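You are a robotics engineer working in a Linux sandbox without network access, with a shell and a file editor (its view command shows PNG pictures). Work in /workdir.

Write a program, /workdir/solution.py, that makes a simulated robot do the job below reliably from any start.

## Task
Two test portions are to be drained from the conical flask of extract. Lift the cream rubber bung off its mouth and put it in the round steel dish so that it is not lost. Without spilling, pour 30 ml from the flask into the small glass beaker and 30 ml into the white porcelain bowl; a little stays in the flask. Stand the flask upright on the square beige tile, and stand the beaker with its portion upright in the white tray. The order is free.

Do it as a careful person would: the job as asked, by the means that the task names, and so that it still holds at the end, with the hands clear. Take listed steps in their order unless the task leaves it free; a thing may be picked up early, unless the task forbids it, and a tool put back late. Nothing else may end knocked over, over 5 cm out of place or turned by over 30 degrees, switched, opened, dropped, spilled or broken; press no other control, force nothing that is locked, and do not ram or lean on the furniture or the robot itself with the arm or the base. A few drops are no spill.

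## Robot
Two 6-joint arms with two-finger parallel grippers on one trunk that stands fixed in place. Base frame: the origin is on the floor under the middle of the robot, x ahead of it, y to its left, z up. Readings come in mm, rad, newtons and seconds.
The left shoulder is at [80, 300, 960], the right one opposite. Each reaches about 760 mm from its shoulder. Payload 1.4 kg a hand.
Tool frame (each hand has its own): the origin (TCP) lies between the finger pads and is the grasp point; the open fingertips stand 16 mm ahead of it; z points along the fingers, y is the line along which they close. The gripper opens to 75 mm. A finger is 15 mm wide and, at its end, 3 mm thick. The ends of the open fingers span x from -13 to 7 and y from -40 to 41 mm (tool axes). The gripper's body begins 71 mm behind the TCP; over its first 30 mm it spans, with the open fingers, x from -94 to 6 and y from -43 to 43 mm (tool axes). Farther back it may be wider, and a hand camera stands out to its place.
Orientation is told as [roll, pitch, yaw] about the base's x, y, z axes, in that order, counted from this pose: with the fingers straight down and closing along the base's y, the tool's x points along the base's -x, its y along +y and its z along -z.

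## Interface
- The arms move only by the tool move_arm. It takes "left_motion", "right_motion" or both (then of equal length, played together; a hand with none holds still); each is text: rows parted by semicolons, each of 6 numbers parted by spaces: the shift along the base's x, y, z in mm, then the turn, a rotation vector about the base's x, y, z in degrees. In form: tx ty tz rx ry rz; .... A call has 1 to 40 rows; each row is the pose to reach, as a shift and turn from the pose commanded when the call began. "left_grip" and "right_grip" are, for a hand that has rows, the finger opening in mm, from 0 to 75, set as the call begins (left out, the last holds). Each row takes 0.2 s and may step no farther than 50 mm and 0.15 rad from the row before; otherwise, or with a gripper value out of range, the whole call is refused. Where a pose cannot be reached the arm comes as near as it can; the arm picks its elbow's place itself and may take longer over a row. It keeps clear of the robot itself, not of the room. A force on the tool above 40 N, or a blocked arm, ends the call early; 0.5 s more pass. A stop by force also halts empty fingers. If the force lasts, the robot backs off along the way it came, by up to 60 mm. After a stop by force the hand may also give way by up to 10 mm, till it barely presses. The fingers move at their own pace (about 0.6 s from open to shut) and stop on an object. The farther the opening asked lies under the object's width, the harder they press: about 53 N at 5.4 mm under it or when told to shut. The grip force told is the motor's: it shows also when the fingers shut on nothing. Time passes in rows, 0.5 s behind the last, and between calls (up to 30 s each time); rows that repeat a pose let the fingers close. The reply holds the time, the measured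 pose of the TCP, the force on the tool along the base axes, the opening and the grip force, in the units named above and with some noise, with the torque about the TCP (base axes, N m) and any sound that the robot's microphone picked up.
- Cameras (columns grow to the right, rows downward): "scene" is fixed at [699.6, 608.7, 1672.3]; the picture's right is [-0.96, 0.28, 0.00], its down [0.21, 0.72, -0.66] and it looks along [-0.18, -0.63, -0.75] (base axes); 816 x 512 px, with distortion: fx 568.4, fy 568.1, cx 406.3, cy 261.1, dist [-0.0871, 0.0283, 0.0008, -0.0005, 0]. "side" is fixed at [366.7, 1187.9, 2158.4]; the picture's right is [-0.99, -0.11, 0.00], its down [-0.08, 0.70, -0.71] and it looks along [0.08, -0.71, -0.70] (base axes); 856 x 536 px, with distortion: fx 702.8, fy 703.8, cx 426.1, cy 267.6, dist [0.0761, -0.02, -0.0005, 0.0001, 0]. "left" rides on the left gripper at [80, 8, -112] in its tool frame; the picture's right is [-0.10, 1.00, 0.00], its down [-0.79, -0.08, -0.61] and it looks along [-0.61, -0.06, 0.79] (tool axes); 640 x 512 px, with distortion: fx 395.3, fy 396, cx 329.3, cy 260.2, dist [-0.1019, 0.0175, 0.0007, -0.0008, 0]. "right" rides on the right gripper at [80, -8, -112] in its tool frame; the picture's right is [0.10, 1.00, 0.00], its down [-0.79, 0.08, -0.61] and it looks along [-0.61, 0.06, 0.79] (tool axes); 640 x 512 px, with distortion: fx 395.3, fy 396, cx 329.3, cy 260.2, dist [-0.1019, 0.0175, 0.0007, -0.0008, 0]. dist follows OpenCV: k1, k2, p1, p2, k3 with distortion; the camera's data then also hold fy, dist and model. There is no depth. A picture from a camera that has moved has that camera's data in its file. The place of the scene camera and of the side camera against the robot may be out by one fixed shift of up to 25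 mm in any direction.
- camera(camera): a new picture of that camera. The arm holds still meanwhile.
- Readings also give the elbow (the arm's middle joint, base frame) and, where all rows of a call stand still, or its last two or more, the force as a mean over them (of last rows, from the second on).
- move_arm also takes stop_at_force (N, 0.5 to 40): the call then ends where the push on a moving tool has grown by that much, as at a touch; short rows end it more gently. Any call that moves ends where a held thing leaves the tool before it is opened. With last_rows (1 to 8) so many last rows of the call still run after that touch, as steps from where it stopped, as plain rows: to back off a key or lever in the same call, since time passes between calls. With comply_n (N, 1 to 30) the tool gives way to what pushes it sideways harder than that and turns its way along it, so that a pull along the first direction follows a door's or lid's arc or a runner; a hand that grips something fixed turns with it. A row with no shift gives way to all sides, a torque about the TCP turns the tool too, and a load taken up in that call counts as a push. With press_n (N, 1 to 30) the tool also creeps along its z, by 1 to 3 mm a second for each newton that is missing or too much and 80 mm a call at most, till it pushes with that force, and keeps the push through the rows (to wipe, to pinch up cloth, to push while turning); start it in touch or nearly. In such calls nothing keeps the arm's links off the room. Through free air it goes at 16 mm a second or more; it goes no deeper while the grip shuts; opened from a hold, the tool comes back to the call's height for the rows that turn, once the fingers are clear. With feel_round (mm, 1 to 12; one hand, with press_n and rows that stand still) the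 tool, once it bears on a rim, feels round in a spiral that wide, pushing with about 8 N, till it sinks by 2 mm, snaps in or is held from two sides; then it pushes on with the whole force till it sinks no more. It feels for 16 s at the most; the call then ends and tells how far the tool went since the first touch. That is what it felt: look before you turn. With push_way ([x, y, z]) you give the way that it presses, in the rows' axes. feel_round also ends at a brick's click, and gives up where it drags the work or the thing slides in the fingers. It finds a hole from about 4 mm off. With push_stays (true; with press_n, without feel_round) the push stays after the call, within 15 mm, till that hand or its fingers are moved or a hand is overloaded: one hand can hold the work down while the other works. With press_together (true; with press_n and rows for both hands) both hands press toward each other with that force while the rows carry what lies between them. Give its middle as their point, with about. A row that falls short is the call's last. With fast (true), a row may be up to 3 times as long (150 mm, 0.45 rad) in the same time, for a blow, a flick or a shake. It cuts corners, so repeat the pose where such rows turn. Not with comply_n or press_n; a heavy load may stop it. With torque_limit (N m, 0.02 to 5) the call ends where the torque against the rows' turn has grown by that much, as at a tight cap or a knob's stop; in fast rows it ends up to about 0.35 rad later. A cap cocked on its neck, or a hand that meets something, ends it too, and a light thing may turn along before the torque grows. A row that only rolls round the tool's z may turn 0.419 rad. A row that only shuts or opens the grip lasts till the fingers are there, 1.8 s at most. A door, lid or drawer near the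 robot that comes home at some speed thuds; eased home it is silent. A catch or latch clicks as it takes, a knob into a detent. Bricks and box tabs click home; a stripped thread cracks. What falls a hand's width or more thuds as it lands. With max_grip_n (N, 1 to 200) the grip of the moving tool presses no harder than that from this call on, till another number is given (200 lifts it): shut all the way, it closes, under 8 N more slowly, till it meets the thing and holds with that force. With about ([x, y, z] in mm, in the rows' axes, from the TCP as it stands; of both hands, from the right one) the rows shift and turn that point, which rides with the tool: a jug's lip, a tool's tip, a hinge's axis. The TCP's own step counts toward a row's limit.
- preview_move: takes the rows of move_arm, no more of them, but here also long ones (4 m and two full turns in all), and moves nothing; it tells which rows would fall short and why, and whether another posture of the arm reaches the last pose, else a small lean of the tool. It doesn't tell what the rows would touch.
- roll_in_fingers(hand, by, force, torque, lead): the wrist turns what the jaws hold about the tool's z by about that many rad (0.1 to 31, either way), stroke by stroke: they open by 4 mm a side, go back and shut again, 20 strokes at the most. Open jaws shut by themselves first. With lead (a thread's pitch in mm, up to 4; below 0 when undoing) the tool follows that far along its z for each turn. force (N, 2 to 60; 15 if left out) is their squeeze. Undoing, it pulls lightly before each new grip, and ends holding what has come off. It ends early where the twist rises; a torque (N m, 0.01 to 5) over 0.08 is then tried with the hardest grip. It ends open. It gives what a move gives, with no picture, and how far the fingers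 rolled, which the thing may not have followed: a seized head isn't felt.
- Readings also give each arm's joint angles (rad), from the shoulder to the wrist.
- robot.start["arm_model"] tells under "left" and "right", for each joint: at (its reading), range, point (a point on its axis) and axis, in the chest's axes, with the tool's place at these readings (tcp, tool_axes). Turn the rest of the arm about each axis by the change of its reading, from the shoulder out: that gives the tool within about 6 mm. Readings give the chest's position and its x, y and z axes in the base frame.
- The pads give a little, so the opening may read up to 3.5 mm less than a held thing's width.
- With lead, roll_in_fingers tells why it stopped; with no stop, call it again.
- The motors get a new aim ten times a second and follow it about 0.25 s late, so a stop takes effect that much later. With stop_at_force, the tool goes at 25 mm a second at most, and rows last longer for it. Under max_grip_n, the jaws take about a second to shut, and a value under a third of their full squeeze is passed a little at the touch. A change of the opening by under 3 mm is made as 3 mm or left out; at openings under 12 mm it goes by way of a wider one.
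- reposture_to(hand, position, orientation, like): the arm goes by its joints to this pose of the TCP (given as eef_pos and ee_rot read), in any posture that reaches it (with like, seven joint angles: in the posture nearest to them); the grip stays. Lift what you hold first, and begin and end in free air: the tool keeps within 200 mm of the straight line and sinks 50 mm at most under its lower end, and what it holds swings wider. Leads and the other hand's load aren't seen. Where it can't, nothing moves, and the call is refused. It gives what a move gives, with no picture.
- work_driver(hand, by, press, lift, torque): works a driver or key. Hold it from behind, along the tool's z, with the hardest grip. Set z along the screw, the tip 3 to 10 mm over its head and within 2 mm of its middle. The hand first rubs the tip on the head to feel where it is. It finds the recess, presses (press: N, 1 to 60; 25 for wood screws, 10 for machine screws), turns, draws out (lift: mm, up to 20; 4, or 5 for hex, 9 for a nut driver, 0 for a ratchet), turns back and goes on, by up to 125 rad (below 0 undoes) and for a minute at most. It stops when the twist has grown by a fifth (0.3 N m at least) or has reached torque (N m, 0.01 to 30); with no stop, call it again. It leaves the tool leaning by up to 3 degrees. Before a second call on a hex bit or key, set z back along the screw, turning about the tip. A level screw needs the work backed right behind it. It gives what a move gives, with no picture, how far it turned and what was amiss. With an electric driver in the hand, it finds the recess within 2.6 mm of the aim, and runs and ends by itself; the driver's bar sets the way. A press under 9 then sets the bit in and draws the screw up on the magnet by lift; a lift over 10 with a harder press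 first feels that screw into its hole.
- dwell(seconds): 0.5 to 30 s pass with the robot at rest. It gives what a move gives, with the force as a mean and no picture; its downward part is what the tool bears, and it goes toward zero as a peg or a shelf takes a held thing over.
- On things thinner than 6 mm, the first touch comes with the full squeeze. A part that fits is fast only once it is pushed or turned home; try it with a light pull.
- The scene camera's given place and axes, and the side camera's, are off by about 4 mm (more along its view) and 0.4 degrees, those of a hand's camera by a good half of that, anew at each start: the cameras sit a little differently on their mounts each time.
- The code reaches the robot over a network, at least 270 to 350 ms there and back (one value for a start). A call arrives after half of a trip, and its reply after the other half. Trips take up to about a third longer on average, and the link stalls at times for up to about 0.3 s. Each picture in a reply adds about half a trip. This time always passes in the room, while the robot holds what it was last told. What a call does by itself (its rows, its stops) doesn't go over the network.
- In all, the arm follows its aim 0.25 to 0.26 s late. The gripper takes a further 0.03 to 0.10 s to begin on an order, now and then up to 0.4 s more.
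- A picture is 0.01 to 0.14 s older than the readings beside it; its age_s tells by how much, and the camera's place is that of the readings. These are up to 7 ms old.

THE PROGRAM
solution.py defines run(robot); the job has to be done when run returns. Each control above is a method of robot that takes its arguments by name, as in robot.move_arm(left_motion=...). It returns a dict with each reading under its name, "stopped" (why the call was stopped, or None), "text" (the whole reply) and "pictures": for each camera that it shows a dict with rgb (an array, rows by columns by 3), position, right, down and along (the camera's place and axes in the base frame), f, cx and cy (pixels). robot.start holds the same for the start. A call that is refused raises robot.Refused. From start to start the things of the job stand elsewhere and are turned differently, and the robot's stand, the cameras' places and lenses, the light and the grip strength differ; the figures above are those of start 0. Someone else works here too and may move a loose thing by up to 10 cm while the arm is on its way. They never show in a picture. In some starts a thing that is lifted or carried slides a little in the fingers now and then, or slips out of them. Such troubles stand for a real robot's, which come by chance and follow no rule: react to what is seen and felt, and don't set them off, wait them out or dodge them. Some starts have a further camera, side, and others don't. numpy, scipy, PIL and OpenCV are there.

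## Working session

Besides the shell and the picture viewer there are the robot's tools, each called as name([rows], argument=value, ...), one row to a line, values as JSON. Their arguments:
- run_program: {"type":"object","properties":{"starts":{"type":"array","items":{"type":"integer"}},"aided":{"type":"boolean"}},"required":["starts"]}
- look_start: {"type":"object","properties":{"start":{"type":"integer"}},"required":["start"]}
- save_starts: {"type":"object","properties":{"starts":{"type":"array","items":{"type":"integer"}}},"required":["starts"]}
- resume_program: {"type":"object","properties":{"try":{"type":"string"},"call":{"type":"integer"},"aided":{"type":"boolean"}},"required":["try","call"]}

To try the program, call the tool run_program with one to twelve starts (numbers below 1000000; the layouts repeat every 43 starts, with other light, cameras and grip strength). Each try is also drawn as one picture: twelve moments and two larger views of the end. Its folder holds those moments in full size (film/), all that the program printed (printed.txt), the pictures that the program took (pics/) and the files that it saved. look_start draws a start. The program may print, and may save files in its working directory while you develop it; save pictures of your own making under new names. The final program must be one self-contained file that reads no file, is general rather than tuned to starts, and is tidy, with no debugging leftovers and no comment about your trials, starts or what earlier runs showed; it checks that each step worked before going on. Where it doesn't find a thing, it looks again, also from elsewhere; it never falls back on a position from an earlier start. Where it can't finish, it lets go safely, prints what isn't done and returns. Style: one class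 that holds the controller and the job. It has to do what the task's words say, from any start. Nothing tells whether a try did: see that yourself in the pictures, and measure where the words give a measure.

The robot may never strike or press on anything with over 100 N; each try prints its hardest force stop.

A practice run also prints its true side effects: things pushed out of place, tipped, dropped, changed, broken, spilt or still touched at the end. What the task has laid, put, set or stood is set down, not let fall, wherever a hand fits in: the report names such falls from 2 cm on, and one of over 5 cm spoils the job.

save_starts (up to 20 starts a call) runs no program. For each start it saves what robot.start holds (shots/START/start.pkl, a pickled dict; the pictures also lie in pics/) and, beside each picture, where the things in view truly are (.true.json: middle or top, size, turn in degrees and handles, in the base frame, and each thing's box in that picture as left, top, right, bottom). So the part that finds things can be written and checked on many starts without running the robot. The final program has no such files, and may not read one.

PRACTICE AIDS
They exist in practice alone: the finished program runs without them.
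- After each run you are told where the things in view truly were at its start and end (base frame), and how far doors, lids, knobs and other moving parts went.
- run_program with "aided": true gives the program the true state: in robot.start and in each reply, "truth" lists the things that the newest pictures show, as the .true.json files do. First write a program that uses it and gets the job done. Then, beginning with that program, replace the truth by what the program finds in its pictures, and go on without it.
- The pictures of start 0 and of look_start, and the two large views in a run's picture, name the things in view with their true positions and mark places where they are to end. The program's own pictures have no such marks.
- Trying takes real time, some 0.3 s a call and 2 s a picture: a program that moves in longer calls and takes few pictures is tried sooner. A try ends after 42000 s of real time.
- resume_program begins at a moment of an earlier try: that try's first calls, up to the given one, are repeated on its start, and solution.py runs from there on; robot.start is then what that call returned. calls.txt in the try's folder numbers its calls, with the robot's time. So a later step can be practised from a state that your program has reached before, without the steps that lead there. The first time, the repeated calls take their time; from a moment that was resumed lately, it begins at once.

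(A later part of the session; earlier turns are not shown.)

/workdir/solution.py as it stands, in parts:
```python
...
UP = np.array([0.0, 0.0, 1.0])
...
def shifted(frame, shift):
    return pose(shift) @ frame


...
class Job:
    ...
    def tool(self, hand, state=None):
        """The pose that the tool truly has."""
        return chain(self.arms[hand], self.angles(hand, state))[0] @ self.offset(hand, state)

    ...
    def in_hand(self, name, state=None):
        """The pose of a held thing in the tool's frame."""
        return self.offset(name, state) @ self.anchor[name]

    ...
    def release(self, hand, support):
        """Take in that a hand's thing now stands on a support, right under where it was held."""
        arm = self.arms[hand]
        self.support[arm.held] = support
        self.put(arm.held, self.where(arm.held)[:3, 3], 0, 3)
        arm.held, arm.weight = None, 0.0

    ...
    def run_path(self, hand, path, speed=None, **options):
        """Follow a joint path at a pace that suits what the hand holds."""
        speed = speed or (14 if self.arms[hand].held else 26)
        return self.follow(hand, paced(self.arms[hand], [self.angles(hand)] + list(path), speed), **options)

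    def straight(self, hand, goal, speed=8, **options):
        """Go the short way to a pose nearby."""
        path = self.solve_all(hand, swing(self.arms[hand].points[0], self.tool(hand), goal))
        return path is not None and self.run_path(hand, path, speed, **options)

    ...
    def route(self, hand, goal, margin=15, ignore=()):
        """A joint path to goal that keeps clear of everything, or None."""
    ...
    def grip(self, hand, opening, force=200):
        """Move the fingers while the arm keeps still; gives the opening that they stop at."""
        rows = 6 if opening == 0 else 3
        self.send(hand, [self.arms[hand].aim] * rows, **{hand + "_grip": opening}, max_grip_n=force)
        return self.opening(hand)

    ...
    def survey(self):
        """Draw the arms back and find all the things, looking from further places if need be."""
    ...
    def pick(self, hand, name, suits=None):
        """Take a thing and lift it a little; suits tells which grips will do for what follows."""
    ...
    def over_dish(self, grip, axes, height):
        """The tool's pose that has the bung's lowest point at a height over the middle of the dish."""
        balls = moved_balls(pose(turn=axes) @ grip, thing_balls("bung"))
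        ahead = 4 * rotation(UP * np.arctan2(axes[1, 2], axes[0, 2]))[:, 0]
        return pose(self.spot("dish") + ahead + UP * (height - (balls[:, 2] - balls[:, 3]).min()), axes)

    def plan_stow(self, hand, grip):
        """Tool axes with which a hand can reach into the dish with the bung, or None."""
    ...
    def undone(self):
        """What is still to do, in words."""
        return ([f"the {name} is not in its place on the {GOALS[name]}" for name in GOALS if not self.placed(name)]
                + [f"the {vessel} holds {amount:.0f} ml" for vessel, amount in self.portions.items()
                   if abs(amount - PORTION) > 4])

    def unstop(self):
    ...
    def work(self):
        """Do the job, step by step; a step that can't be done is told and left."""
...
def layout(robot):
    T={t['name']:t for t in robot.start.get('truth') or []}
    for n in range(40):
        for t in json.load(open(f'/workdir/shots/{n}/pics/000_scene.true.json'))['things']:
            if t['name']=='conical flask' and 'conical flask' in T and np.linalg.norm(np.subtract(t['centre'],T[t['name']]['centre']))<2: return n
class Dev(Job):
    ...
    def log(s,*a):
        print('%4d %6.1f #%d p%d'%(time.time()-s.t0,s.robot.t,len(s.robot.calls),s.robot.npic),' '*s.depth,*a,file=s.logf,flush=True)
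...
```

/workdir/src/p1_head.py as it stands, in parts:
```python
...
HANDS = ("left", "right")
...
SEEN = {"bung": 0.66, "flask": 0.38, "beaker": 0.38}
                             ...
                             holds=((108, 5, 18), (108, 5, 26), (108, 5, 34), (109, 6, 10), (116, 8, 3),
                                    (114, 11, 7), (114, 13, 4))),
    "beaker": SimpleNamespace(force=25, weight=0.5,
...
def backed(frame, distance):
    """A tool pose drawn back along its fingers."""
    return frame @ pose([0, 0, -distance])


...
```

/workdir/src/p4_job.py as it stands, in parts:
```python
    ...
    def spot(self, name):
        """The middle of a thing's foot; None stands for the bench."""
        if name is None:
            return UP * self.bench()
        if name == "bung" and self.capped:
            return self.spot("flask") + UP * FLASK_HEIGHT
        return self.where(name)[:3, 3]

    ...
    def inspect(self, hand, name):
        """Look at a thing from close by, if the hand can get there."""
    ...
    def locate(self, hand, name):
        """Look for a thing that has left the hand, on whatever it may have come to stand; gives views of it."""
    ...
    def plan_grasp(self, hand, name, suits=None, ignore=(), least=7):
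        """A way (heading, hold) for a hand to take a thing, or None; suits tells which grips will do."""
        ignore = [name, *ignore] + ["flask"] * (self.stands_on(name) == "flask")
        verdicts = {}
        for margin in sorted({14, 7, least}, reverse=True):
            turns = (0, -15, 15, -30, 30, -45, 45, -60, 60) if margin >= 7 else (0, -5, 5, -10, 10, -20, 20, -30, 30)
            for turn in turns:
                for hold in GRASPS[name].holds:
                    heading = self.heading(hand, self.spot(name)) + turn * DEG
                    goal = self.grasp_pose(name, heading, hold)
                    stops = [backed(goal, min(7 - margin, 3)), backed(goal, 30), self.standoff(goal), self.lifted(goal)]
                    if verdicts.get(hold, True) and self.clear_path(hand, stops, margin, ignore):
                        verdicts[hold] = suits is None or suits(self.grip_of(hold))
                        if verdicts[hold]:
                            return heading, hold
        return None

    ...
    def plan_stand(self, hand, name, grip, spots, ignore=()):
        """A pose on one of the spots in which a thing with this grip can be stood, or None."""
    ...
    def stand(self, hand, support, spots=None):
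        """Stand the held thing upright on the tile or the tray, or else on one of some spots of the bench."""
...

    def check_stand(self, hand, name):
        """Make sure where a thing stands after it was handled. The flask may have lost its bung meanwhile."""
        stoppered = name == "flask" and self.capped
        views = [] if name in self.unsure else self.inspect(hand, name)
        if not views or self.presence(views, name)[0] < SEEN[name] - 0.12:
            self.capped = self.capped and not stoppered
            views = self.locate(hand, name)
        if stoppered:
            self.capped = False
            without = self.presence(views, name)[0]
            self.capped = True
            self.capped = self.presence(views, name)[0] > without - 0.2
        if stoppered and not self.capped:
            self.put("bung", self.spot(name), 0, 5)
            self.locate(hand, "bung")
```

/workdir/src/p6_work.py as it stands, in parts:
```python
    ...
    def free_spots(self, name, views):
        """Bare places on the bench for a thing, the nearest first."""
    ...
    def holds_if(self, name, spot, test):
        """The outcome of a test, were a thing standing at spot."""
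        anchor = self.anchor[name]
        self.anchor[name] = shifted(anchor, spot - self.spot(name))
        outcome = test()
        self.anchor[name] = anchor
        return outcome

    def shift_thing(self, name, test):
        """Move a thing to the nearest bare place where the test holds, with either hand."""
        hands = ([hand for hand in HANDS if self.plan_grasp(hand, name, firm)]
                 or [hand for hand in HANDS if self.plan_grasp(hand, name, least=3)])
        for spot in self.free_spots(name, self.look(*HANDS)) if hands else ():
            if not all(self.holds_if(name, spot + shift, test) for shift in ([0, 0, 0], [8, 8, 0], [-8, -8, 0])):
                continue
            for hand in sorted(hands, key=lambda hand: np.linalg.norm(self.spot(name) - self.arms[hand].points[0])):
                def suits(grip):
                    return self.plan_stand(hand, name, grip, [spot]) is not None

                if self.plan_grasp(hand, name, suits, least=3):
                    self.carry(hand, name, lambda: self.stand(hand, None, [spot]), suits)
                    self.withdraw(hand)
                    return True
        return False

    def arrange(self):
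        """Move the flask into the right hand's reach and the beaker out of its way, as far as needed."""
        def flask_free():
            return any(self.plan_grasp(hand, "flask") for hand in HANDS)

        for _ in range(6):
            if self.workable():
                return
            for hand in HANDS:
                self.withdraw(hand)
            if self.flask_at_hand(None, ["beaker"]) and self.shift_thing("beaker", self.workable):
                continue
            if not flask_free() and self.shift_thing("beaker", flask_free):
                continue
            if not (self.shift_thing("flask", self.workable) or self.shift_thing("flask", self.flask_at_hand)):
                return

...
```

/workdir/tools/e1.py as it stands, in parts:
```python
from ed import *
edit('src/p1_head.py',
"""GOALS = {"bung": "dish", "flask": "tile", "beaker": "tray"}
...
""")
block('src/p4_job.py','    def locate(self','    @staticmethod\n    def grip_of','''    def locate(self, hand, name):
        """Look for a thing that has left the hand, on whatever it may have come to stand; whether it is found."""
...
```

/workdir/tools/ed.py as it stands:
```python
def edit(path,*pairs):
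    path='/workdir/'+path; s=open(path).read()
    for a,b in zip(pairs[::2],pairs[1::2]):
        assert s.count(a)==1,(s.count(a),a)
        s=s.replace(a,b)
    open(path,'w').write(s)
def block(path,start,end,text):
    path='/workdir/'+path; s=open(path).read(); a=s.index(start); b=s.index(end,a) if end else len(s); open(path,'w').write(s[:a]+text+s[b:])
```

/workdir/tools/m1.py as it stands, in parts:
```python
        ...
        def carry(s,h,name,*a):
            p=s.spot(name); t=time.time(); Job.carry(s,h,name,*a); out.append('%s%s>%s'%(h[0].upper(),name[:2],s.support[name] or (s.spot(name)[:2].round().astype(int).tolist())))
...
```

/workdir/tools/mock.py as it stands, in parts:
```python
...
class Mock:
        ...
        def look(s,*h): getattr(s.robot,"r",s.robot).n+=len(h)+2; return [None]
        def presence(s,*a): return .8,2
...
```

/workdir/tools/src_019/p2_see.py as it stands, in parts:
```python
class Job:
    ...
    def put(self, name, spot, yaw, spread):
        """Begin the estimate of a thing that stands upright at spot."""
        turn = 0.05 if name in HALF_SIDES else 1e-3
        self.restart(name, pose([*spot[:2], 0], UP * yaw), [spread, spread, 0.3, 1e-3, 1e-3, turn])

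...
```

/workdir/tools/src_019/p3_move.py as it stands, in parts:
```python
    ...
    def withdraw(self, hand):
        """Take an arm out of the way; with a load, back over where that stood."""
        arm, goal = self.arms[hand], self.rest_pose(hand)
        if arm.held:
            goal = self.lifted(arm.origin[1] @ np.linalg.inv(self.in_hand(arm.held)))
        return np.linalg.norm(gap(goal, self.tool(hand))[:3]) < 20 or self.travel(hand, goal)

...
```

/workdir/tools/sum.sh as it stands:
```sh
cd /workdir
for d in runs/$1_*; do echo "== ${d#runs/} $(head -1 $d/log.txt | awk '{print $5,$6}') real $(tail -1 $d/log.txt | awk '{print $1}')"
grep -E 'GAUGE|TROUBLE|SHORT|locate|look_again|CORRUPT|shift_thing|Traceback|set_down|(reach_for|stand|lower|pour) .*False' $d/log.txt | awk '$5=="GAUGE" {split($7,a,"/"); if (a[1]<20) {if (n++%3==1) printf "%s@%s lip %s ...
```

```bash
cd /workdir/tools; export OMP_NUM_THREADS=1 OPENBLAS_NUM_THREADS=1; python3 - <<'E'
from ed import *
block('src/p4_job.py','''    def check_stand(self, hand, name):''',None,'''    def shows_bung(self, views):
        """Whether the pictures bear out the flask with the bung on it as well as without."""
        shares = {}
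        for capped in (not self.capped, self.capped):
            self.capped = capped
            shares[capped] = self.presence(views, "flask")[0]
        return shares[True] > shares[False] - 0.04

    def check_stand(self, hand, name):
        """Make sure where a thing stands after it was handled. The flask may have lost its bung meanwhile."""
        stoppered = name == "flask" and self.capped
        views = [] if name in self.unsure else self.inspect(hand, name)
        if not views or self.presence(views, name)[0] < SEEN[name] - 0.12:
            self.capped = self.capped and not stoppered
            views = self.locate(hand, name)
        if stoppered:
            self.capped = self.shows_bung(views)
            if not self.capped:
                self.put("bung", self.spot(name), 0, 5)
                self.locate(hand, "bung")
''')
E
(python3 m1.py 12 13 16 11 23 26> /tmp/ma.txt 2>&1 &  python3 m1.py 25 28 30 31 33 35 38 > /tmp/mb.txt 2>&1; wait); cat /tmp/ma.txt /tmp/mb.txt | sed -E 's/(be|bo)\([^)]*\) //g; s/arr[0-9]+s //g; s/, with .* bowl//'; cat dog.py mk.sh fin.sh
```

```text
12 Lbu>dish (114,13,4) Rfl>[731, 19] arr19s (109,6,10) be(60,25,8|d349 e37 f0.09) bo(60,40,8|d349 e47 f0.09) Rfl>tile Lbe>tray only the fingertips reach the flask; taking it anew done, with 29 ml in the beaker and 30 ml in the bowl  sim 280 real 26
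13 (114,13,4) Lfl>[752, 35] (108,5,18) Lfl>[582, -67] arr50s Rbu>dish arr2s (109,6,10) be(50,25,6|d349 e37 f0.09) bo(60,40,8|d349 e41 f0.19) Rfl>tile Lbe>tray only the fingertips reach the flask; taking it anew done, with 29 ml in the beaker and 29 ml in the bowl  sim 325 real 59
16 (116,8,3) Rfl>[735, -13] arr10s Rbu>dish arr1s (109,6,10) be(70,12,11|d349 e33 f0.14) bo(40,55,6|d349 e47 f0.09) Rfl>tile Lbe>tray done, with 29 ml in the beaker and 29 ml in the bowl  sim 284 real 18
11 (108,5,18) Lfl>[683, 59] arr7s Rbu>dish arr1s (108,5,18) be(40,40,5|d349 e37 f0.09) bo(60,55,10|d349 e47 f0.09) Rfl>tile Lbe>tray done, with 28 ml in the beaker and 30 ml in the bowl  sim 280 real 15
23 Lbe>[580, 135] (108,5,18) Lfl>[708, 34] arr15s Rbu>dish arr0s (108,5,18) be(60,12,10|d350 e33 f0.14) bo(50,55,7|d349 e47 f0.09) Rfl>tile Lbe>tray done, with 29 ml in the beaker and 30 ml in the bowl  sim 318 real 21
25 Lbe>[705, 85] (114,11,7) Lfl>[783, 110] (109,6,10) Lfl>[733, -17] Lbe>[655, 85] Rbu>dish (109,6,10) Rfl>tile Lbe>tray only the fingertips reach the flask; taking it anew done  sim 412 real 128
28 (108,5,18) Lfl>[708, 9] Rbu>dish (108,5,26) Rfl>tile Lbe>tray done  sim 280 real 11
30 (116,8,3) Rfl>[711, -13] Rbu>dish (108,5,18) Rfl>tile Lbe>tray done  sim 281 real 11
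31 Lbu>dish (108,5,18) Lfl>[657, 134] (109,6,10) Rfl>tile Lbe>tray done  sim 285 real 16
33 (109,6,10) Lfl>[707, 9] Rbu>dish (108,5,18) Rfl>tile Lbe>tray done  sim 281 real 8
35 Lbe>[604, 110] (109,6,10) Lfl>[531, -92] Rbu>dish (108,5,18) Rfl>tile Lbe>tray done  sim 321 real 33
38 Lbu>dish (108,5,18) Lfl>[681, 85] (108,5,18) Rfl>tile Lbe>tray done  sim 280 real 14
def run(robot):
    import signal,threading,os,sys
    def boom(*a): raise RuntimeError('watchdog')
    try: signal.signal(signal.SIGALRM,boom); signal.alarm(LIMIT)
    except Exception as e: print('no alarm',e)
    t=threading.Timer(LIMIT+60,lambda:os._exit(1)); t.daemon=True; t.start()
    try: main(robot)
    finally: t.cancel()
cd /workdir; (cat src/p*.py tools/dev.py $1; echo "LIMIT=$2"; cat tools/dog.py) > solution.py
cd /workdir; (cat src/p*.py; printf '\n\ndef run(robot):\n    Job(robot).work()\n') > solution.py
```

```bash
cd /workdir/tools; export OMP_NUM_THREADS=1 OPENBLAS_NUM_THREADS=1; python3 - <<'E'
from ed import *
edit('src/p1_head.py',"(114, 11, 7), (114, 13, 4))),","(114, 11.5, 5))),")
edit('src/p4_job.py',"backed(goal, min(7 - margin, 3))","backed(goal, 7 - margin)")
edit('src/p6_work.py',"self.plan_grasp(hand, name, least=3)","self.plan_grasp(hand, name, least=4)","suits, least=3)","suits, least=4)",
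'''        def flask_free():
            return any(self.plan_grasp(hand, "flask") for hand in HANDS)

''','',
'''            if not flask_free() and self.shift_thing("beaker", flask_free):
''','''            if self.free_flask(firm) or self.free_flask(None):
''','''    def arrange(self):
''','''    def free_flask(self, suits):
        """Move the beaker if it keeps both hands from a grip on the flask that suits; whether that was tried."""
        def free():
            return any(self.plan_grasp(hand, "flask", suits, least=7 if suits else 4) for hand in HANDS)

        return not free() and self.holds_if("beaker", np.zeros(3), free) and self.shift_thing("beaker", free)

    def arrange(self):
''')
E
(python3 m1.py 12 13 16 11 23 26> /tmp/ma.txt 2>&1 &  python3 m1.py 25 28 30 31 33 35 38 > /tmp/mb.txt 2>&1; wait); cat /tmp/ma.txt /tmp/mb.txt | sed -E 's/(be|bo)\([^)]*\) //g; s/arr[0-9]+s //g; s/, with .* bowl//'
```

```text
12 Lbu>dish Lbe>[530, 85] (108,5,18) Lfl>[732, 9] arr9s (109,6,10) be(40,40,5|d349 e37 f0.09) bo(60,40,8|d349 e47 f0.09) Rfl>tile Lbe>tray done, with 29 ml in the beaker and 29 ml in the bowl  sim 328 real 16
13 (114,11.5,5) Rfl>[744, 0] arr18s Rbu>dish arr0s (109,6,10) be(50,25,6|d349 e37 f0.09) bo(60,40,8|d349 e41 f0.19) Rfl>tile Lbe>tray only the fingertips reach the flask; taking it anew done, with 29 ml in the beaker and 30 ml in the bowl  sim 276 real 25
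16 (116,8,3) Rfl>[735, -13] arr12s Rbu>dish arr1s (109,6,10) be(70,12,11|d349 e33 f0.14) bo(40,55,6|d349 e47 f0.09) Rfl>tile Lbe>tray done, with 29 ml in the beaker and 29 ml in the bowl  sim 284 real 20
11 (108,5,18) Lfl>[683, 59] arr8s Rbu>dish arr1s (108,5,18) be(40,40,5|d349 e37 f0.09) bo(60,55,10|d349 e47 f0.09) Rfl>tile Lbe>tray done, with 28 ml in the beaker and 30 ml in the bowl  sim 280 real 16
23 Lbe>[580, 135] (108,5,18) Lfl>[708, 34] arr15s Rbu>dish arr0s (108,5,18) be(60,12,10|d350 e33 f0.14) bo(50,55,7|d349 e47 f0.09) Rfl>tile Lbe>tray done, with 29 ml in the beaker and 30 ml in the bowl  sim 318 real 21
25 Lbe>[705, 60] (116,8,3) Lfl>[735, -42] Rbu>dish (116,8,3) Rfl>tile Lbe>tray done  sim 333 real 33
28 (108,5,18) Lfl>[708, 9] Rbu>dish (108,5,26) Rfl>tile Lbe>tray done  sim 280 real 11
30 (116,8,3) Rfl>[711, -13] Rbu>dish (108,5,18) Rfl>tile Lbe>tray done  sim 281 real 12
31 Lbu>dish (108,5,18) Lfl>[657, 134] (109,6,10) Rfl>tile Lbe>tray done  sim 285 real 15
33 (109,6,10) Lfl>[707, 9] Rbu>dish (108,5,18) Rfl>tile Lbe>tray done  sim 281 real 8
35 Lbe>[604, 110] (109,6,10) Lfl>[531, -92] Rbu>dish (108,5,18) Rfl>tile Lbe>tray done  sim 321 real 33
38 Lbu>dish (108,5,18) Lfl>[681, 85] (108,5,18) Rfl>tile Lbe>tray done  sim 280 real 14
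```

```bash
cd /workdir/tools; export OMP_NUM_THREADS=1 OPENBLAS_NUM_THREADS=1; python3 - <<'E'
from ed import *
block('src/p6_work.py','''    def shift_thing(self, name, test):''','''    def arrange(self):''','''    def shift_thing(self, name, test):
        """Move a thing to the nearest bare place where the test holds, with either hand; whether that was tried."""
        hands = sorted(HANDS, key=lambda hand: np.linalg.norm(self.spot(name) - self.arms[hand].points[0]))
        hands = ([hand for hand in hands if self.plan_grasp(hand, name, firm)]
                 or [hand for hand in hands if self.plan_grasp(hand, name, least=4)][:1])
        for spot in self.free_spots(name, self.look(*HANDS)) if hands else ():
            if not all(self.holds_if(name, spot + shift, test) for shift in ([0, 0, 0], [8, 8, 0], [-8, -8, 0])):
                continue
            for hand in hands:
                def suits(grip):
                    return self.plan_stand(hand, name, grip, [spot]) is not None

                if self.plan_grasp(hand, name, suits, least=4):
                    self.carry(hand, name, lambda: self.stand(hand, None, [spot]), suits)
                    self.withdraw(hand)
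                    return True
        return False

    def free_flask(self, suits, least):
        """Move the beaker if it keeps both hands from a grip on the flask that suits; whether that was tried."""
        def free(ignore=()):
            return any(self.plan_grasp(hand, "flask", suits, ignore, least) for hand in HANDS)

        return not free() and free(["beaker"]) and self.shift_thing("beaker", free)

''')
edit('src/p6_work.py',"self.free_flask(firm) or self.free_flask(None)","self.free_flask(firm, 7) or self.free_flask(None, 7) or self.free_flask(None, 4)")
E
(python3 m1.py 12 13 16 23 > /tmp/ma.txt 2>&1 &  python3 m1.py 25 30 35 > /tmp/mb.txt 2>&1; wait); cat /tmp/ma.txt /tmp/mb.txt | sed -E 's/(be|bo)\([^)]*\) //g; s/arr[0-9]+s //g; s/, with .* bowl//'
```

```text
12 Lbu>dish Lbe>[530, 85] (108,5,18) Lfl>[732, 9] (109,6,10) Rfl>tile Lbe>tray done  sim 328 real 16
13 (114,11.5,5) Rfl>[744, 0] Rbu>dish (109,6,10) Rfl>tile Lbe>tray only the fingertips reach the flask; taking it anew done  sim 276 real 25
16 (116,8,3) Rfl>[735, -13] Rbu>dish (109,6,10) Rfl>tile Lbe>tray done  sim 284 real 21
23 Lbe>[580, 135] (108,5,18) Lfl>[708, 34] Rbu>dish (108,5,18) Rfl>tile Lbe>tray done  sim 318 real 21
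25 Lbe>[705, 60] (116,8,3) Lfl>[735, -42] Rbu>dish (116,8,3) Rfl>tile Lbe>tray done  sim 333 real 32
30 (116,8,3) Rfl>[711, -13] Rbu>dish (108,5,18) Rfl>tile Lbe>tray done  sim 281 real 12
35 Lbe>[604, 110] (109,6,10) Lfl>[531, -92] Rbu>dish (108,5,18) Rfl>tile Lbe>tray done  sim 321 real 33
```

```bash
cd /workdir; cp tools/x_job.py tools/x_job019.py; cat > tools/x_job.py <<'E'
def script(j):
    n=layout(j.robot); j.log('layout',n)
    if n==30:
        def stand(hand,*a):
            del j.stand
            j.straight(hand,shifted(j.tool(hand),UP*25)); j.log('DROP'); j.grip(hand,60); j.grip(hand,0); j.grip(hand,75)
            j.release(hand,None); j.unsure.add('flask'); raise InterruptedError('dropped')
        j.stand=stand; j.survey(); j.unstop(); j.log(j.undone()); print(j.undone()); return
    if n==1:
        j.survey(); j.pick('right','bung'); g=j.in_hand('bung'); p=j.route('right',j.over_dish(g,j.plan_stow('right',g),65)); j.run_path('right',p[:int(len(p)*0.55)])
        try: j.log('DROP'); j.grip('right',50); j.grip('right',0)
        except InterruptedError: pass
        j.grip('right',75); j.capped=True; del j.anchor['bung']; j.unsure.discard('bung'); j.support['bung']=None; j.withdraw('right')
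        j.unstop(); j.log(j.undone()); print(j.undone()); return
    j.work()
E
bash tools/mk.sh tools/x_job.py 7000; python3 -c "import ast;ast.parse(open('solution.py').read())"; awk 'length>120' src/*.py
```

```text
(no output)
```

run_program(starts=[154,197,99,142,98,116,87], aided=true)

```text
start 154: the program ran to its end; ended at 598 s after 339 calls; force stops 0; side effects: none; picture: runs/020_start154/film.png
truly, at the start (base frame, mm): rubber bung middle [806.0, 106.0, 939.0], turned -140.0 degrees; steel weighing dish middle [538.0, -151.0, 805.0], turned 63.0 degrees; conical flask middle [805.0, 105.0, 857.0], turned -139.0 degrees; small beaker middle [693.0, 122.0, 824.0], turned 179.0 degrees; evaporating dish middle [552.0, 32.0, 805.0], turned -52.0 degrees; cooling tile middle [792.0, -206.0, 794.0], turned 1.0 degrees; enamel tray middle [640.0, 279.0, 799.0], turned -176.0 degrees; moisture analyser power switch middle [726.0, 440.0, 833.0], turned to -0.0 degrees (shut 0.0, open 24.0); moisture analyser stop key middle [747.0, 445.0, 865.0], slid to -0.0 (shut 0.0, open 3.0); moisture analyser start key middle [770.0, 445.0, 865.0], slid to -0.0 (shut 0.0, open 3.0); weighing left drawer middle [675.0, 377.0, 576.0], slid to 0.0 (shut 0.0, open 360.0)
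truly, at the end (base frame, mm): rubber bung middle [531.0, -154.0, 805.0], turned -129.0 degrees; steel weighing dish middle [538.0, -151.0, 805.0], turned 63.0 degrees; conical flask middle [796.0, -204.0, 869.0], turned -123.0 degrees; small beaker middle [641.0, 278.0, 828.0], turned 178.0 degrees; evaporating dish middle [552.0, 32.0, 805.0], turned -52.0 degrees; cooling tile middle [792.0, -206.0, 794.0], turned 1.0 degrees; enamel tray middle [640.0, 279.0, 799.0], turned -176.0 degrees
truly, parts that move: moisture analyser power switch turns from 0 (shut) to 24 (open) degrees: -0 at the start, -0 to -0 on the way, -0 at the end; moisture analyser stop key slides from 0 (shut) to 3 (open) mm: -0 at the start, -0 to -0 on the way, -0 at the end; moisture analyser start key slides from 0 (shut) to 3 (open) mm: -0 at the start, -0 to -0 on the way, -0 at the end; weighing left drawer slides from 0 (shut) to 360 (open) mm: 0 at the start, 0 to 0 on the way, 0 at the end; weighing right drawer slides from 0 (shut) to 360 (open) mm: 0 at the start, 0 to 0 on the way, 0 at the end; moisture analyser lid turns from 0 (shut) to 85 (open) degrees: -0 at the start, -0 to -0 on the way, -0 at the end
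done, with 29 ml in the beaker and 31 ml in the bowl

start 197: the program ran to its end; ended at 551 s after 325 calls; force stops 0; side effects: none; picture: runs/020_start197/film.png
truly, at the start (base frame, mm): rubber bung middle [806.0, 106.0, 939.0], turned -140.0 degrees; steel weighing dish middle [538.0, -151.0, 805.0], turned 63.0 degrees; conical flask middle [805.0, 105.0, 857.0], turned -139.0 degrees; small beaker middle [693.0, 122.0, 824.0], turned 179.0 degrees; evaporating dish middle [552.0, 32.0, 805.0], turned -52.0 degrees; cooling tile middle [792.0, -206.0, 794.0], turned 1.0 degrees; enamel tray middle [640.0, 279.0, 799.0], turned -176.0 degrees; moisture analyser power switch middle [726.0, 440.0, 833.0], turned to -0.0 degrees (shut 0.0, open 24.0); moisture analyser stop key middle [747.0, 445.0, 865.0], slid to -0.0 (shut 0.0, open 3.0); moisture analyser start key middle [770.0, 445.0, 865.0], slid to -0.0 (shut 0.0, open 3.0); weighing left drawer middle [675.0, 377.0, 576.0], slid to 0.0 (shut 0.0, open 360.0)
truly, at the end (base frame, mm): rubber bung middle [535.0, -154.0, 805.0], turned 169.0 degrees; steel weighing dish middle [538.0, -151.0, 805.0], turned 62.0 degrees; conical flask middle [793.0, -209.0, 869.0], turned 175.0 degrees; small beaker middle [639.0, 291.0, 828.0], turned 135.0 degrees; evaporating dish middle [552.0, 32.0, 805.0], turned -52.0 degrees; cooling tile middle [792.0, -206.0, 794.0], turned 1.0 degrees; enamel tray middle [640.0, 279.0, 799.0], turned -176.0 degrees
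truly, parts that move: moisture analyser power switch turns from 0 (shut) to 24 (open) degrees: -0 at the start, -0 to -0 on the way, -0 at the end; moisture analyser stop key slides from 0 (shut) to 3 (open) mm: -0 at the start, -0 to -0 on the way, -0 at the end; moisture analyser start key slides from 0 (shut) to 3 (open) mm: -0 at the start, -0 to -0 on the way, -0 at the end; weighing left drawer slides from 0 (shut) to 360 (open) mm: 0 at the start, 0 to 0 on the way, 0 at the end; weighing right drawer slides from 0 (shut) to 360 (open) mm: 0 at the start, 0 to 0 on the way, 0 at the end; moisture analyser lid turns from 0 (shut) to 85 (open) degrees: -0 at the start, -0 to -0 on the way, -0 at the end
done, with 30 ml in the beaker and 32 ml in the bowl

start 99: the program ran to its end; ended at 452 s after 267 calls; force stops 0; side effects: none; picture: runs/020_start99/film.png
truly, at the start (base frame, mm): rubber bung middle [773.0, 12.0, 939.0], turned 105.0 degrees; steel weighing dish middle [532.0, -193.0, 805.0], turned -42.0 degrees; conical flask middle [773.0, 13.0, 857.0], turned 105.0 degrees; small beaker middle [558.0, 114.0, 824.0], turned 1.0 degrees; evaporating dish middle [639.0, 31.0, 805.0], turned 89.0 degrees; cooling tile middle [717.0, -139.0, 794.0], turned 171.0 degrees; enamel tray middle [700.0, 270.0, 799.0], turned 0.0 degrees; moisture analyser power switch middle [726.0, 440.0, 833.0], turned to -0.0 degrees (shut 0.0, open 24.0); moisture analyser stop key middle [747.0, 445.0, 865.0], slid to -0.0 (shut 0.0, open 3.0); moisture analyser start key middle [770.0, 445.0, 865.0], slid to -0.0 (shut 0.0, open 3.0); weighing left drawer middle [675.0, 377.0, 576.0], slid to 0.0 (shut 0.0, open 360.0)
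truly, at the end (base frame, mm): rubber bung middle [522.0, -195.0, 805.0], turned 101.0 degrees; steel weighing dish middle [530.0, -195.0, 805.0], turned -42.0 degrees; conical flask middle [718.0, -140.0, 869.0], turned 86.0 degrees; small beaker middle [698.0, 268.0, 828.0], turned 19.0 degrees; evaporating dish middle [639.0, 31.0, 805.0], turned 89.0 degrees; cooling tile middle [717.0, -139.0, 794.0], turned 171.0 degrees; enamel tray middle [700.0, 270.0, 799.0], turned 0.0 degrees
truly, parts that move: moisture analyser power switch turns from 0 (shut) to 24 (open) degrees: -0 at the start, -0 to -0 on the way, -0 at the end; moisture analyser stop key slides from 0 (shut) to 3 (open) mm: -0 at the start, -0 to -0 on the way, -0 at the end; moisture analyser start key slides from 0 (shut) to 3 (open) mm: -0 at the start, -0 to -0 on the way, -0 at the end; weighing left drawer slides from 0 (shut) to 360 (open) mm: 0 at the start, 0 to 0 on the way, 0 at the end; weighing right drawer slides from 0 (shut) to 360 (open) mm: 0 at the start, 0 to 0 on the way, 0 at the end; moisture analyser lid turns from 0 (shut) to 85 (open) degrees: -0 at the start, -0 to -0 on the way, -0 at the end
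done, with 30 ml in the beaker and 33 ml in the bowl

start 142: the program ran to its end; ended at 438 s after 268 calls; force stops 0; side effects: none; picture: runs/020_start142/film.png
truly, at the start (base frame, mm): rubber bung middle [773.0, 12.0, 939.0], turned 105.0 degrees; steel weighing dish middle [532.0, -193.0, 805.0], turned -42.0 degrees; conical flask middle [773.0, 13.0, 857.0], turned 105.0 degrees; small beaker middle [558.0, 114.0, 824.0], turned 1.0 degrees; evaporating dish middle [639.0, 31.0, 805.0], turned 89.0 degrees; cooling tile middle [717.0, -139.0, 794.0], turned 171.0 degrees; enamel tray middle [700.0, 270.0, 799.0], turned 0.0 degrees; moisture analyser power switch middle [726.0, 440.0, 833.0], turned to -0.0 degrees (shut 0.0, open 24.0); moisture analyser stop key middle [747.0, 445.0, 865.0], slid to -0.0 (shut 0.0, open 3.0); moisture analyser start key middle [770.0, 445.0, 865.0], slid to -0.0 (shut 0.0, open 3.0); weighing left drawer middle [675.0, 377.0, 576.0], slid to 0.0 (shut 0.0, open 360.0)
truly, at the end (base frame, mm): rubber bung middle [526.0, -195.0, 805.0], turned 100.0 degrees; steel weighing dish middle [532.0, -193.0, 805.0], turned -43.0 degrees; conical flask middle [718.0, -140.0, 869.0], turned 87.0 degrees; small beaker middle [712.0, 272.0, 828.0], turned 20.0 degrees; evaporating dish middle [639.0, 31.0, 805.0], turned 89.0 degrees; cooling tile middle [717.0, -139.0, 794.0], turned 171.0 degrees; enamel tray middle [700.0, 270.0, 799.0], turned 0.0 degrees
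truly, parts that move: moisture analyser power switch turns from 0 (shut) to 24 (open) degrees: -0 at the start, -0 to -0 on the way, -0 at the end; moisture analyser stop key slides from 0 (shut) to 3 (open) mm: -0 at the start, -0 to -0 on the way, -0 at the end; moisture analyser start key slides from 0 (shut) to 3 (open) mm: -0 at the start, -0 to -0 on the way, -0 at the end; weighing left drawer slides from 0 (shut) to 360 (open) mm: 0 at the start, 0 to 0 on the way, 0 at the end; weighing right drawer slides from 0 (shut) to 360 (open) mm: 0 at the start, 0 to 0 on the way, 0 at the end; moisture analyser lid turns from 0 (shut) to 85 (open) degrees: -0 at the start, -0 to -0 on the way, -0 at the end
done, with 31 ml in the beaker and 30 ml in the bowl

start 98: the program ran to its end; ended at 365 s after 224 calls; force stops 0; side effects: none; picture: runs/020_start98/film.png
truly, at the start (base frame, mm): rubber bung middle [753.0, 42.0, 939.0], turned -83.0 degrees; steel weighing dish middle [486.0, -157.0, 805.0], turned 15.0 degrees; conical flask middle [753.0, 41.0, 857.0], turned -83.0 degrees; small beaker middle [612.0, 87.0, 824.0], turned 3.0 degrees; evaporating dish middle [580.0, -1.0, 805.0], turned -5.0 degrees; cooling tile middle [686.0, -214.0, 794.0], turned 148.0 degrees; enamel tray middle [565.0, 278.0, 799.0], turned -91.0 degrees; moisture analyser power switch middle [676.0, 390.0, 833.0], turned to -0.0 degrees (shut 0.0, open 24.0); moisture analyser stop key middle [697.0, 395.0, 865.0], slid to -0.0 (shut 0.0, open 3.0); moisture analyser start key middle [720.0, 395.0, 865.0], slid to -0.0 (shut 0.0, open 3.0); weighing left drawer middle [625.0, 327.0, 576.0], slid to 0.0 (shut 0.0, open 360.0); moisture tin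 middle [580.0, 700.0, 802.0], turned -90.0 degrees
truly, at the end (base frame, mm): rubber bung middle [484.0, -149.0, 805.0], turned -110.0 degrees; steel weighing dish middle [489.0, -156.0, 805.0], turned 15.0 degrees; conical flask middle [682.0, -221.0, 869.0], turned -116.0 degrees; small beaker middle [573.0, 278.0, 828.0], turned 5.0 degrees; evaporating dish middle [580.0, -1.0, 805.0], turned -5.0 degrees; cooling tile middle [686.0, -214.0, 794.0], turned 148.0 degrees; enamel tray middle [565.0, 278.0, 799.0], turned -91.0 degrees; moisture analyser power switch middle [676.0, 390.0, 833.0], turned to -0.0 degrees (shut 0.0, open 24.0); moisture analyser stop key middle [697.0, 395.0, 865.0], slid to -0.0 (shut 0.0, open 3.0); moisture analyser start key middle [720.0, 395.0, 865.0], slid to -0.0 (shut 0.0, open 3.0)
truly, parts that move: moisture analyser power switch turns from 0 (shut) to 24 (open) degrees: -0 at the start, -0 to -0 on the way, -0 at the end; moisture analyser stop key slides from 0 (shut) to 3 (open) mm: -0 at the start, -0 to -0 on the way, -0 at the end; moisture analyser start key slides from 0 (shut) to 3 (open) mm: -0 at the start, -0 to -0 on the way, -0 at the end; weighing left drawer slides from 0 (shut) to 360 (open) mm: 0 at the start, 0 to 0 on the way, 0 at the end; moisture analyser lid turns from 0 (shut) to 85 (open) degrees: -0 at the start, -0 to -0 on the way, -0 at the end; weighing right drawer slides from 0 (shut) to 360 (open) mm: 0 at the start, 0 to 0 on the way, 0 at the end
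done, with 31 ml in the beaker and 33 ml in the bowl

start 116: the program ran to its end; ended at 179 s after 100 calls; force stops 0; side effects: none; picture: runs/020_start116/film.png
truly, at the start (base frame, mm): rubber bung middle [760.0, -5.0, 939.0], turned 67.0 degrees; steel weighing dish middle [505.0, -260.0, 805.0], turned 11.0 degrees; conical flask middle [761.0, -4.0, 857.0], turned 67.0 degrees; small beaker middle [552.0, 59.0, 824.0], turned -104.0 degrees; evaporating dish middle [480.0, -57.0, 805.0], turned -5.0 degrees; cooling tile middle [677.0, -178.0, 794.0], turned -75.0 degrees; enamel tray middle [528.0, 277.0, 799.0], turned -81.0 degrees; moisture analyser power switch middle [676.0, 390.0, 833.0], turned to -0.0 degrees (shut 0.0, open 24.0); moisture analyser stop key middle [697.0, 395.0, 865.0], slid to -0.0 (shut 0.0, open 3.0); moisture analyser start key middle [720.0, 395.0, 865.0], slid to -0.0 (shut 0.0, open 3.0); weighing left drawer middle [625.0, 327.0, 576.0], slid to 0.0 (shut 0.0, open 360.0); field soil clod middle [581.0, 700.0, 801.0], turned 10.0 degrees; moisture tin middle [580.0, 700.0, 802.0], turned -90.0 degrees; weighing right drawer middle [625.0, -68.0, 576.0], slid to 0.0 (shut 0.0, open 360.0)
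truly, at the end (base frame, mm): rubber bung middle [526.0, -272.0, 808.0], turned 100.0 degrees; steel weighing dish middle [527.0, -271.0, 805.0], turned 17.0 degrees; conical flask middle [761.0, 0.0, 857.0], turned 70.0 degrees; small beaker middle [552.0, 59.0, 824.0], turned -104.0 degrees; evaporating dish middle [480.0, -57.0, 805.0], turned -5.0 degrees; cooling tile middle [677.0, -178.0, 794.0], turned -75.0 degrees; enamel tray middle [528.0, 277.0, 799.0], turned -81.0 degrees; moisture analyser power switch middle [676.0, 390.0, 833.0], turned to -0.0 degrees (shut 0.0, open 24.0); moisture analyser stop key middle [697.0, 395.0, 865.0], slid to -0.0 (shut 0.0, open 3.0); moisture analyser start key middle [720.0, 395.0, 865.0], slid to -0.0 (shut 0.0, open 3.0); weighing right drawer middle [625.0, -68.0, 576.0], slid to 0.0 (shut 0.0, open 360.0)
truly, parts that move: moisture analyser power switch turns from 0 (shut) to 24 (open) degrees: -0 at the start, -0 to -0 on the way, -0 at the end; moisture analyser stop key slides from 0 (shut) to 3 (open) mm: -0 at the start, -0 to -0 on the way, -0 at the end; moisture analyser start key slides from 0 (shut) to 3 (open) mm: -0 at the start, -0 to -0 on the way, -0 at the end; weighing left drawer slides from 0 (shut) to 360 (open) mm: 0 at the start, 0 to 0 on the way, 0 at the end; weighing right drawer slides from 0 (shut) to 360 (open) mm: 0 at the start, 0 to 0 on the way, 0 at the end
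the flask slipped out of the fingers; taking it anew
the bung slipped out of the fingers; taking it anew
['the flask is not in its place on the tile', 'the beaker is not in its place on the tray', 'the beaker holds 0 ml', 'the bowl holds 0 ml']

start 87: the program ran to its end; ended at 206 s after 128 calls; force stops 0; side effects: none; picture: runs/020_start87/film.png
truly, at the start (base frame, mm): rubber bung middle [696.0, -9.0, 939.0], turned -161.0 degrees; steel weighing dish middle [490.0, -151.0, 805.0], turned -63.0 degrees; conical flask middle [695.0, -9.0, 857.0], turned -161.0 degrees; small beaker middle [518.0, 63.0, 824.0], turned -81.0 degrees; evaporating dish middle [510.0, -30.0, 805.0], turned 0.0 degrees; cooling tile middle [691.0, -166.0, 794.0], turned -173.0 degrees; enamel tray middle [688.0, 215.0, 799.0], turned 178.0 degrees; moisture analyser power switch middle [676.0, 390.0, 833.0], turned to -0.0 degrees (shut 0.0, open 24.0); moisture analyser stop key middle [697.0, 395.0, 865.0], slid to -0.0 (shut 0.0, open 3.0); moisture analyser start key middle [720.0, 395.0, 865.0], slid to -0.0 (shut 0.0, open 3.0); weighing left drawer middle [625.0, 327.0, 576.0], slid to 0.0 (shut 0.0, open 360.0)
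truly, at the end (base frame, mm): rubber bung middle [496.0, -151.0, 808.0], turned 15.0 degrees; steel weighing dish middle [490.0, -152.0, 805.0], turned -62.0 degrees; conical flask middle [695.0, -9.0, 857.0], turned -161.0 degrees; small beaker middle [518.0, 63.0, 824.0], turned -81.0 degrees; evaporating dish middle [511.0, -28.0, 805.0], turned 0.0 degrees; cooling tile middle [691.0, -166.0, 794.0], turned -173.0 degrees; enamel tray middle [688.0, 215.0, 799.0], turned 178.0 degrees; moisture analyser power switch middle [676.0, 390.0, 833.0], turned to -0.0 degrees (shut 0.0, open 24.0); moisture analyser stop key middle [697.0, 395.0, 865.0], slid to -0.0 (shut 0.0, open 3.0); weighing right drawer middle [625.0, -68.0, 576.0], slid to 0.0 (shut 0.0, open 360.0); moisture analyser start key middle [720.0, 395.0, 865.0], slid to -0.0 (shut 0.0, open 3.0)
truly, parts that move: moisture analyser power switch turns from 0 (shut) to 24 (open) degrees: -0 at the start, -0 to -0 on the way, -0 at the end; moisture analyser stop key slides from 0 (shut) to 3 (open) mm: -0 at the start, -0 to -0 on the way, -0 at the end; moisture analyser start key slides from 0 (shut) to 3 (open) mm: -0 at the start, -0 to -0 on the way, -0 at the end; weighing left drawer slides from 0 (shut) to 360 (open) mm: 0 at the start, 0 to 0 on the way, 0 at the end; weighing right drawer slides from 0 (shut) to 360 (open) mm: 0 at the start, 0 to 0 on the way, 0 at the end
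the fingers missed the bung; taking it anew
['the flask is not in its place on the tile', 'the beaker is not in its place on the tray', 'the beaker holds 0 ml', 'the bowl holds 0 ml']
```

```bash
cd /workdir; bash tools/sum.sh 020; for n in 154 197 99 142; do echo == $n; grep -E 'reach_for . *.*flask|pick .*flask|shift_thing' runs/020_start$n/log.txt | cut -c1-120; done; echo; grep -vE 'travel.*False' runs/020_start116/log.txt | sed -E 's/(try|tie|bol|ber)(\[[^]]*\]| [-0-9.]+)//g; s/  +/ /g' | cut -c1-170 | sed -n '14,$p'
```

```text
== 020_start116 layout 30 real 352
p23 TROUBLE the flask slipped out; p29 locate right flask -> .; p35 locate right bung -> .; p35 shift_thing flask -> True ; p57 TROUBLE the bung slipped out; p63 locate right bung -> .; 
== 020_start142 layout 13 real 2141
p33 shift_thing flask -> True ; beaker@95.5/96 lip -10,0,6 est 25.3 REST 30.9; bowl@103.3/102 lip -15,-2,6 est 18.3 REST 30.1; 
== 020_start154 layout 25 real 2862
p33 shift_thing beaker -> True ; p62 shift_thing flask -> True ; beaker@95.3/95 lip -11,1,18 est 28.5 REST 28.5; bowl@104.3/102 lip -18,2,9 est 23.5 REST 31.4; p201 lower left tray -> False; p205 look_again tray -> None ; 
== 020_start197 layout 25 real 2637
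p33 shift_thing beaker -> True ; p52 stand left -> False [792,; p59 lower left -> False [783,; p59 stand left -> False [783,; p59 stand left tile -> False; p70 set_down left -> True [668,; p73 shift_thing flask -> True ; beaker@95.5/96 lip -12,0,15 est 27.8 REST 30.5; bowl@102.8/103 lip -15,0,8 est 22.9 REST 32.2; 
== 020_start87 layout 1 real 364
p31 TROUBLE the fingers missed the; p50 locate right bung -> .; 
== 020_start98 layout 12 real 1959
beaker@96.4/96 lip -10,-1,7 est 27.5 REST 31.5; bowl@101.9/102 lip -15,-1,6 est 26.8 REST 33.3; 
== 020_start99 layout 13 real 2141
p33 shift_thing flask -> True ; beaker@94.5/95 lip -10,-2,7 est 28.8 REST 29.7; bowl@101.4/102 lip -16,-3,9 est 26.6 REST 33.0; 
== 154
 188   92.5 #53 p33   shift_thing beaker -> True 
 316  151.9 #76 p49      reach_for left flask -> True [806, 109, 907] dip 2 w 74.5
 339  159.4 #82 p52     pick left flask -> True [797, 110, 936] dip 4 w 38.0
 434  200.8 #101 p62   shift_thing flask -> True 
 732  302.4 #162 p99    reach_for right flask -> True [698, -39, 892] dip 10 w 75.1
 753  309.9 #168 p102   pick right flask -> True [690, -37, 933] dip 10 w 37.1
== 197
 198   95.5 #52 p33   shift_thing beaker -> True 
 299  142.3 #75 p49      reach_for left flask -> True [801, 105, 900] dip 3 w 75.1
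 323  149.4 #81 p52     pick left flask -> True [792, 104, 930] dip 4 w 36.6
 456  204.2 #111 p73   shift_thing flask -> True 
 740  298.2 #169 p110    reach_for right flask -> True [696, -43, 903] dip 3 w 75.1
 763  307.7 #175 p113   pick right flask -> True [690, -46, 940] dip 3 w 36.6
== 99
 123   64.5 #29 p20      reach_for left flask -> True [761, 20, 907] dip 3 w 75.0
 145   71.9 #35 p23     pick left flask -> True [753, 23, 941] dip 4 w 37.2
 231  109.9 #53 p33   shift_thing flask -> True 
 467  205.2 #112 p70    reach_for right flask -> True [575, -68, 901] dip 10 w 74.9
 485  214.6 #118 p73   pick right flask -> True [566, -72, 939] dip 11 w 36.5
== 142
 121   60.6 #28 p20      reach_for left flask -> True [760, 19, 908] dip 3 w 74.9
 142   67.8 #34 p23     pick left flask -> True [752, 20, 935] dip 4 w 36.8
 227  104.1 #52 p33   shift_thing flask -> True 
 461  199.6 #113 p70    reach_for right flask -> True [572, -68, 901] dip 10 w 74.9
 477  206.8 #119 p73   pick right flask -> True [564, -72, 940] dip 10 w 36.4

 117 60.6 #29 p20 settle right -> 2.5 [751, -10, 900] dip 10 w 75.0 err [-0.5, 1.7, 1.8] 0.3
 117 60.6 #29 p20 reach_for right flask -> True [751, -10, 900] dip 10 w 75.0
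 122 63.0 #30 p20 grip right -> 36.7 [751, -10, 900] dip 10 w 36.7
 134 68.0 #32 p20 straight right -> True [742, -12, 927] dip 11 w 36.7 err [1.3, -1.1, 14.0] 1.3
 141 68.0 #35 p23 look r flk[-4,-2,4] tilt 1.1/1 dih[-4,-1,4] | flk 0.72 dih 0.76 slip 0.0
 141 68.0 #35 p23 pick right flask -> True [741, -9, 928] dip 11 w 36.7
 151 73.9 #36 p23 straight right -> True [742, -11, 955] dip 11 w 36.7 err [-0.9, 1.2, -1.9] 0.5
 151 73.9 #36 p23 DROP
 167 75.6 #37 p23 grip right -> 59.7 [745, -9, 977] dip 8 w 59.7
 179 78.0 #38 p23 TROUBLE the flask slipped out of the fingers
 181 79.9 #39 p23 grip right -> 74.9 [746, -9, 987] dip 7 w 74.9
 185 83.6 #40 p23 straight right -> True [689, -30, 1003] dip 7 w 74.9 err [0.5, -3.1, 3.8] 0.3
 190 87.2 #41 p23 travel right -> True [613, -56, 983] dip 49 w 74.9 err [-0.0, 0.9, -2.8] 0.5
 196 87.2 #44 p26 look r flk[-5,-5,4] dih[-4,0,4] | flk 0.31 dih 0.72 
 200 92.2 #45 p26 travel right -> True [613, -52, 981] dip 49 w 74.9 err [0.4, -0.5, -0.4] 0.3
 206 92.2 #48 p29 look r flk[-4,-2,4] dih[-4,0,4] | flk 0.67 dih 0.71 
 206 92.2 #48 p29 locate right flask -> . [606, -52, 984] dip 49 w 74.9
 210 97.3 #49 p29 travel right -> True [613, -54, 932] dip 50 w 74.9 err [-0.2, 0.6, 3.4] 0.7
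 215 97.3 #52 p32 look r flk[-5,-3,5] dih[-5,-1,5] bug[191,141,2] | flk 0.79 dih 0.75 bug -0.01
 222 103.8 #53 p32 travel right -> True [467, -165, 924] dip 57 w 74.9 err [1.5, 0.9, 1.2] 0.3
 228 103.8 #56 p35 look r flk[-4,-2,6] dih[-4,0,6] bug[-5,-2,3] | flk 0.78 dih 0.68 bug 0.91
 228 103.8 #56 p35 locate right bung -> . [477, -164, 927] dip 56 w 74.9
 228 103.8 #56 p35 carry right flask -> None [477, -164, 927] dip 56 w 74.9
 233 110.5 #57 p35 travel right -> True [332, -284, 1033] dip 51 w 74.9 err [-1.7, -0.9, -3.1] 0.6
 233 110.5 #57 p35 shift_thing flask -> True 
 234 110.5 #57 p35 arrange -> None 
 238 114.8 #58 p35 travel right -> True [471, -163, 928] dip 57 w 74.9 err [-0.4, 0.2, -1.0] 0.2
 244 114.8 #61 p38 look r flk[-4,-2,6] dih[-4,0,6] bug[-3,0,4] | flk 0.79 dih 0.69 bug 0.91
 249 120.3 #62 p38 travel right -> True [528, -156, 883] dip 55 w 74.9 err [-0.5, 1.0, -0.1] 0.4
 254 120.3 #65 p41 look r flk[-4,-2,7] dih[-4,0,7] bug[-4,-1,4] | flk 0.87 dih 0.69 bug 0.92
 259 126.4 #66 p41 straight right -> True [551, -149, 837] dip 55 w 74.9 err [-1.2, 0.8, -1.0] 0.6
 264 126.4 #69 p44 look r flk[-4,-2,7] dih[-5,0,6] bug[-4,0,4] | flk 0.87 dih 0.74 bug 0.73
 268 131.6 #70 p44 straight right -> True [561, -143, 820] dip 55 w 74.9 err [-0.3, -0.8, -0.1] 0.4
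 274 131.6 #73 p47 look r flk[-5,-2,7] dih[-5,0,6] bug[-4,-1,4] | flk 0.86 dih 0.73 bug 0.48
 274 131.6 #73 p47 settle right -> 0.9 [561, -145, 820] dip 55 w 74.9 err [-0.5, 0.6, -0.4] 0.3
 274 131.6 #73 p47 reach_for right bung -> True [561, -145, 820] dip 55 w 74.9
 281 138.9 #74 p47 grip right -> 38.0 [563, -145, 820] dip 55 w 38.0
 289 144.0 #76 p47 straight right -> True [559, -148, 865] dip 55 w 38.0 err [-0.7, 1.6, 2.2] 0.4
 295 144.0 #79 p50 look r flk[-5,-2,6] dih[-5,0,6] bug[-4,-1,4] tilt 0.4/97 | flk 0.85 dih 0.74 bug 0.50 slip 0.0
 295 144.0 #79 p50 pick right bung -> True [559, -148, 863] dip 55 w 38.0
 302 150.4 #80 p50 travel right -> True [503, -258, 885] dip 46 w 38.0 err [1.0, -1.4, 1.9] 0.5
 310 150.4 #84 p54 look lr flk[-6,-1,6] dih[-6,1,6] bug[-4,0,4] tilt 8.3/89 | flk 0.74 dih 0.60 bug 0.49 slip 0.0
 316 156.9 #85 p54 straight right -> True [502, -260, 848] dip 46 w 37.8 err [0.5, 0.8, 0.0] 0.3
 322 156.9 #88 p57 look r flk[-6,-1,7] dih[-6,1,6] bug[-3,0,3] tilt 8.8/89 | flk 0.76 dih 0.43 bug 0.44 slip 0.0
 327 161.7 #89 p57 settle right -> 1.3 [504, -259, 837] dip 46 w 37.8 err [-1.0, -0.2, 0.8] 0.4
 331 164.2 #90 p57 TROUBLE the bung slipped out of the fingers
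 333 166.1 #91 p57 grip right -> 74.9 [507, -256, 833] dip 44 w 74.9
 337 169.7 #92 p57 straight right -> True [463, -262, 887] dip 45 w 74.9 err [0.6, 1.5, 1.4] 0.3
 339 172.2 #93 p57 travel right -> True [410, -259, 929] dip 57 w 74.9 err [0.6, 1.5, -1.6] 0.5
 344 172.2 #96 p60 look r flk[-7,-1,7] dih[-7,1,7] bug[-23,14,0] | flk 0.88 dih 0.57 bug 0.40
 347 177.4 #97 p60 travel right -> True [425, -266, 926] dip 57 w 74.9 err [2.7, -0.7, 1.7] 0.4
 352 177.4 #100 p63 look r flk[-7,-1,7] dih[-7,1,7] bug[-6,2,2] | flk 0.89 dih 0.54 bug 0.66
 352 177.4 #100 p63 locate right bung -> . [425, -263, 927] dip 57 w 74.9
 352 177.4 #100 p63 carry right bung -> None [425, -263, 927] dip 57 w 74.9
 352 177.4 #100 p63 ['the flask is not in its place on the tile', 'the beaker is not in its place on the tray', 'the beaker holds 0 ml', 'the bowl holds 0 ml']
 352 177.4 #100 p63 end
```

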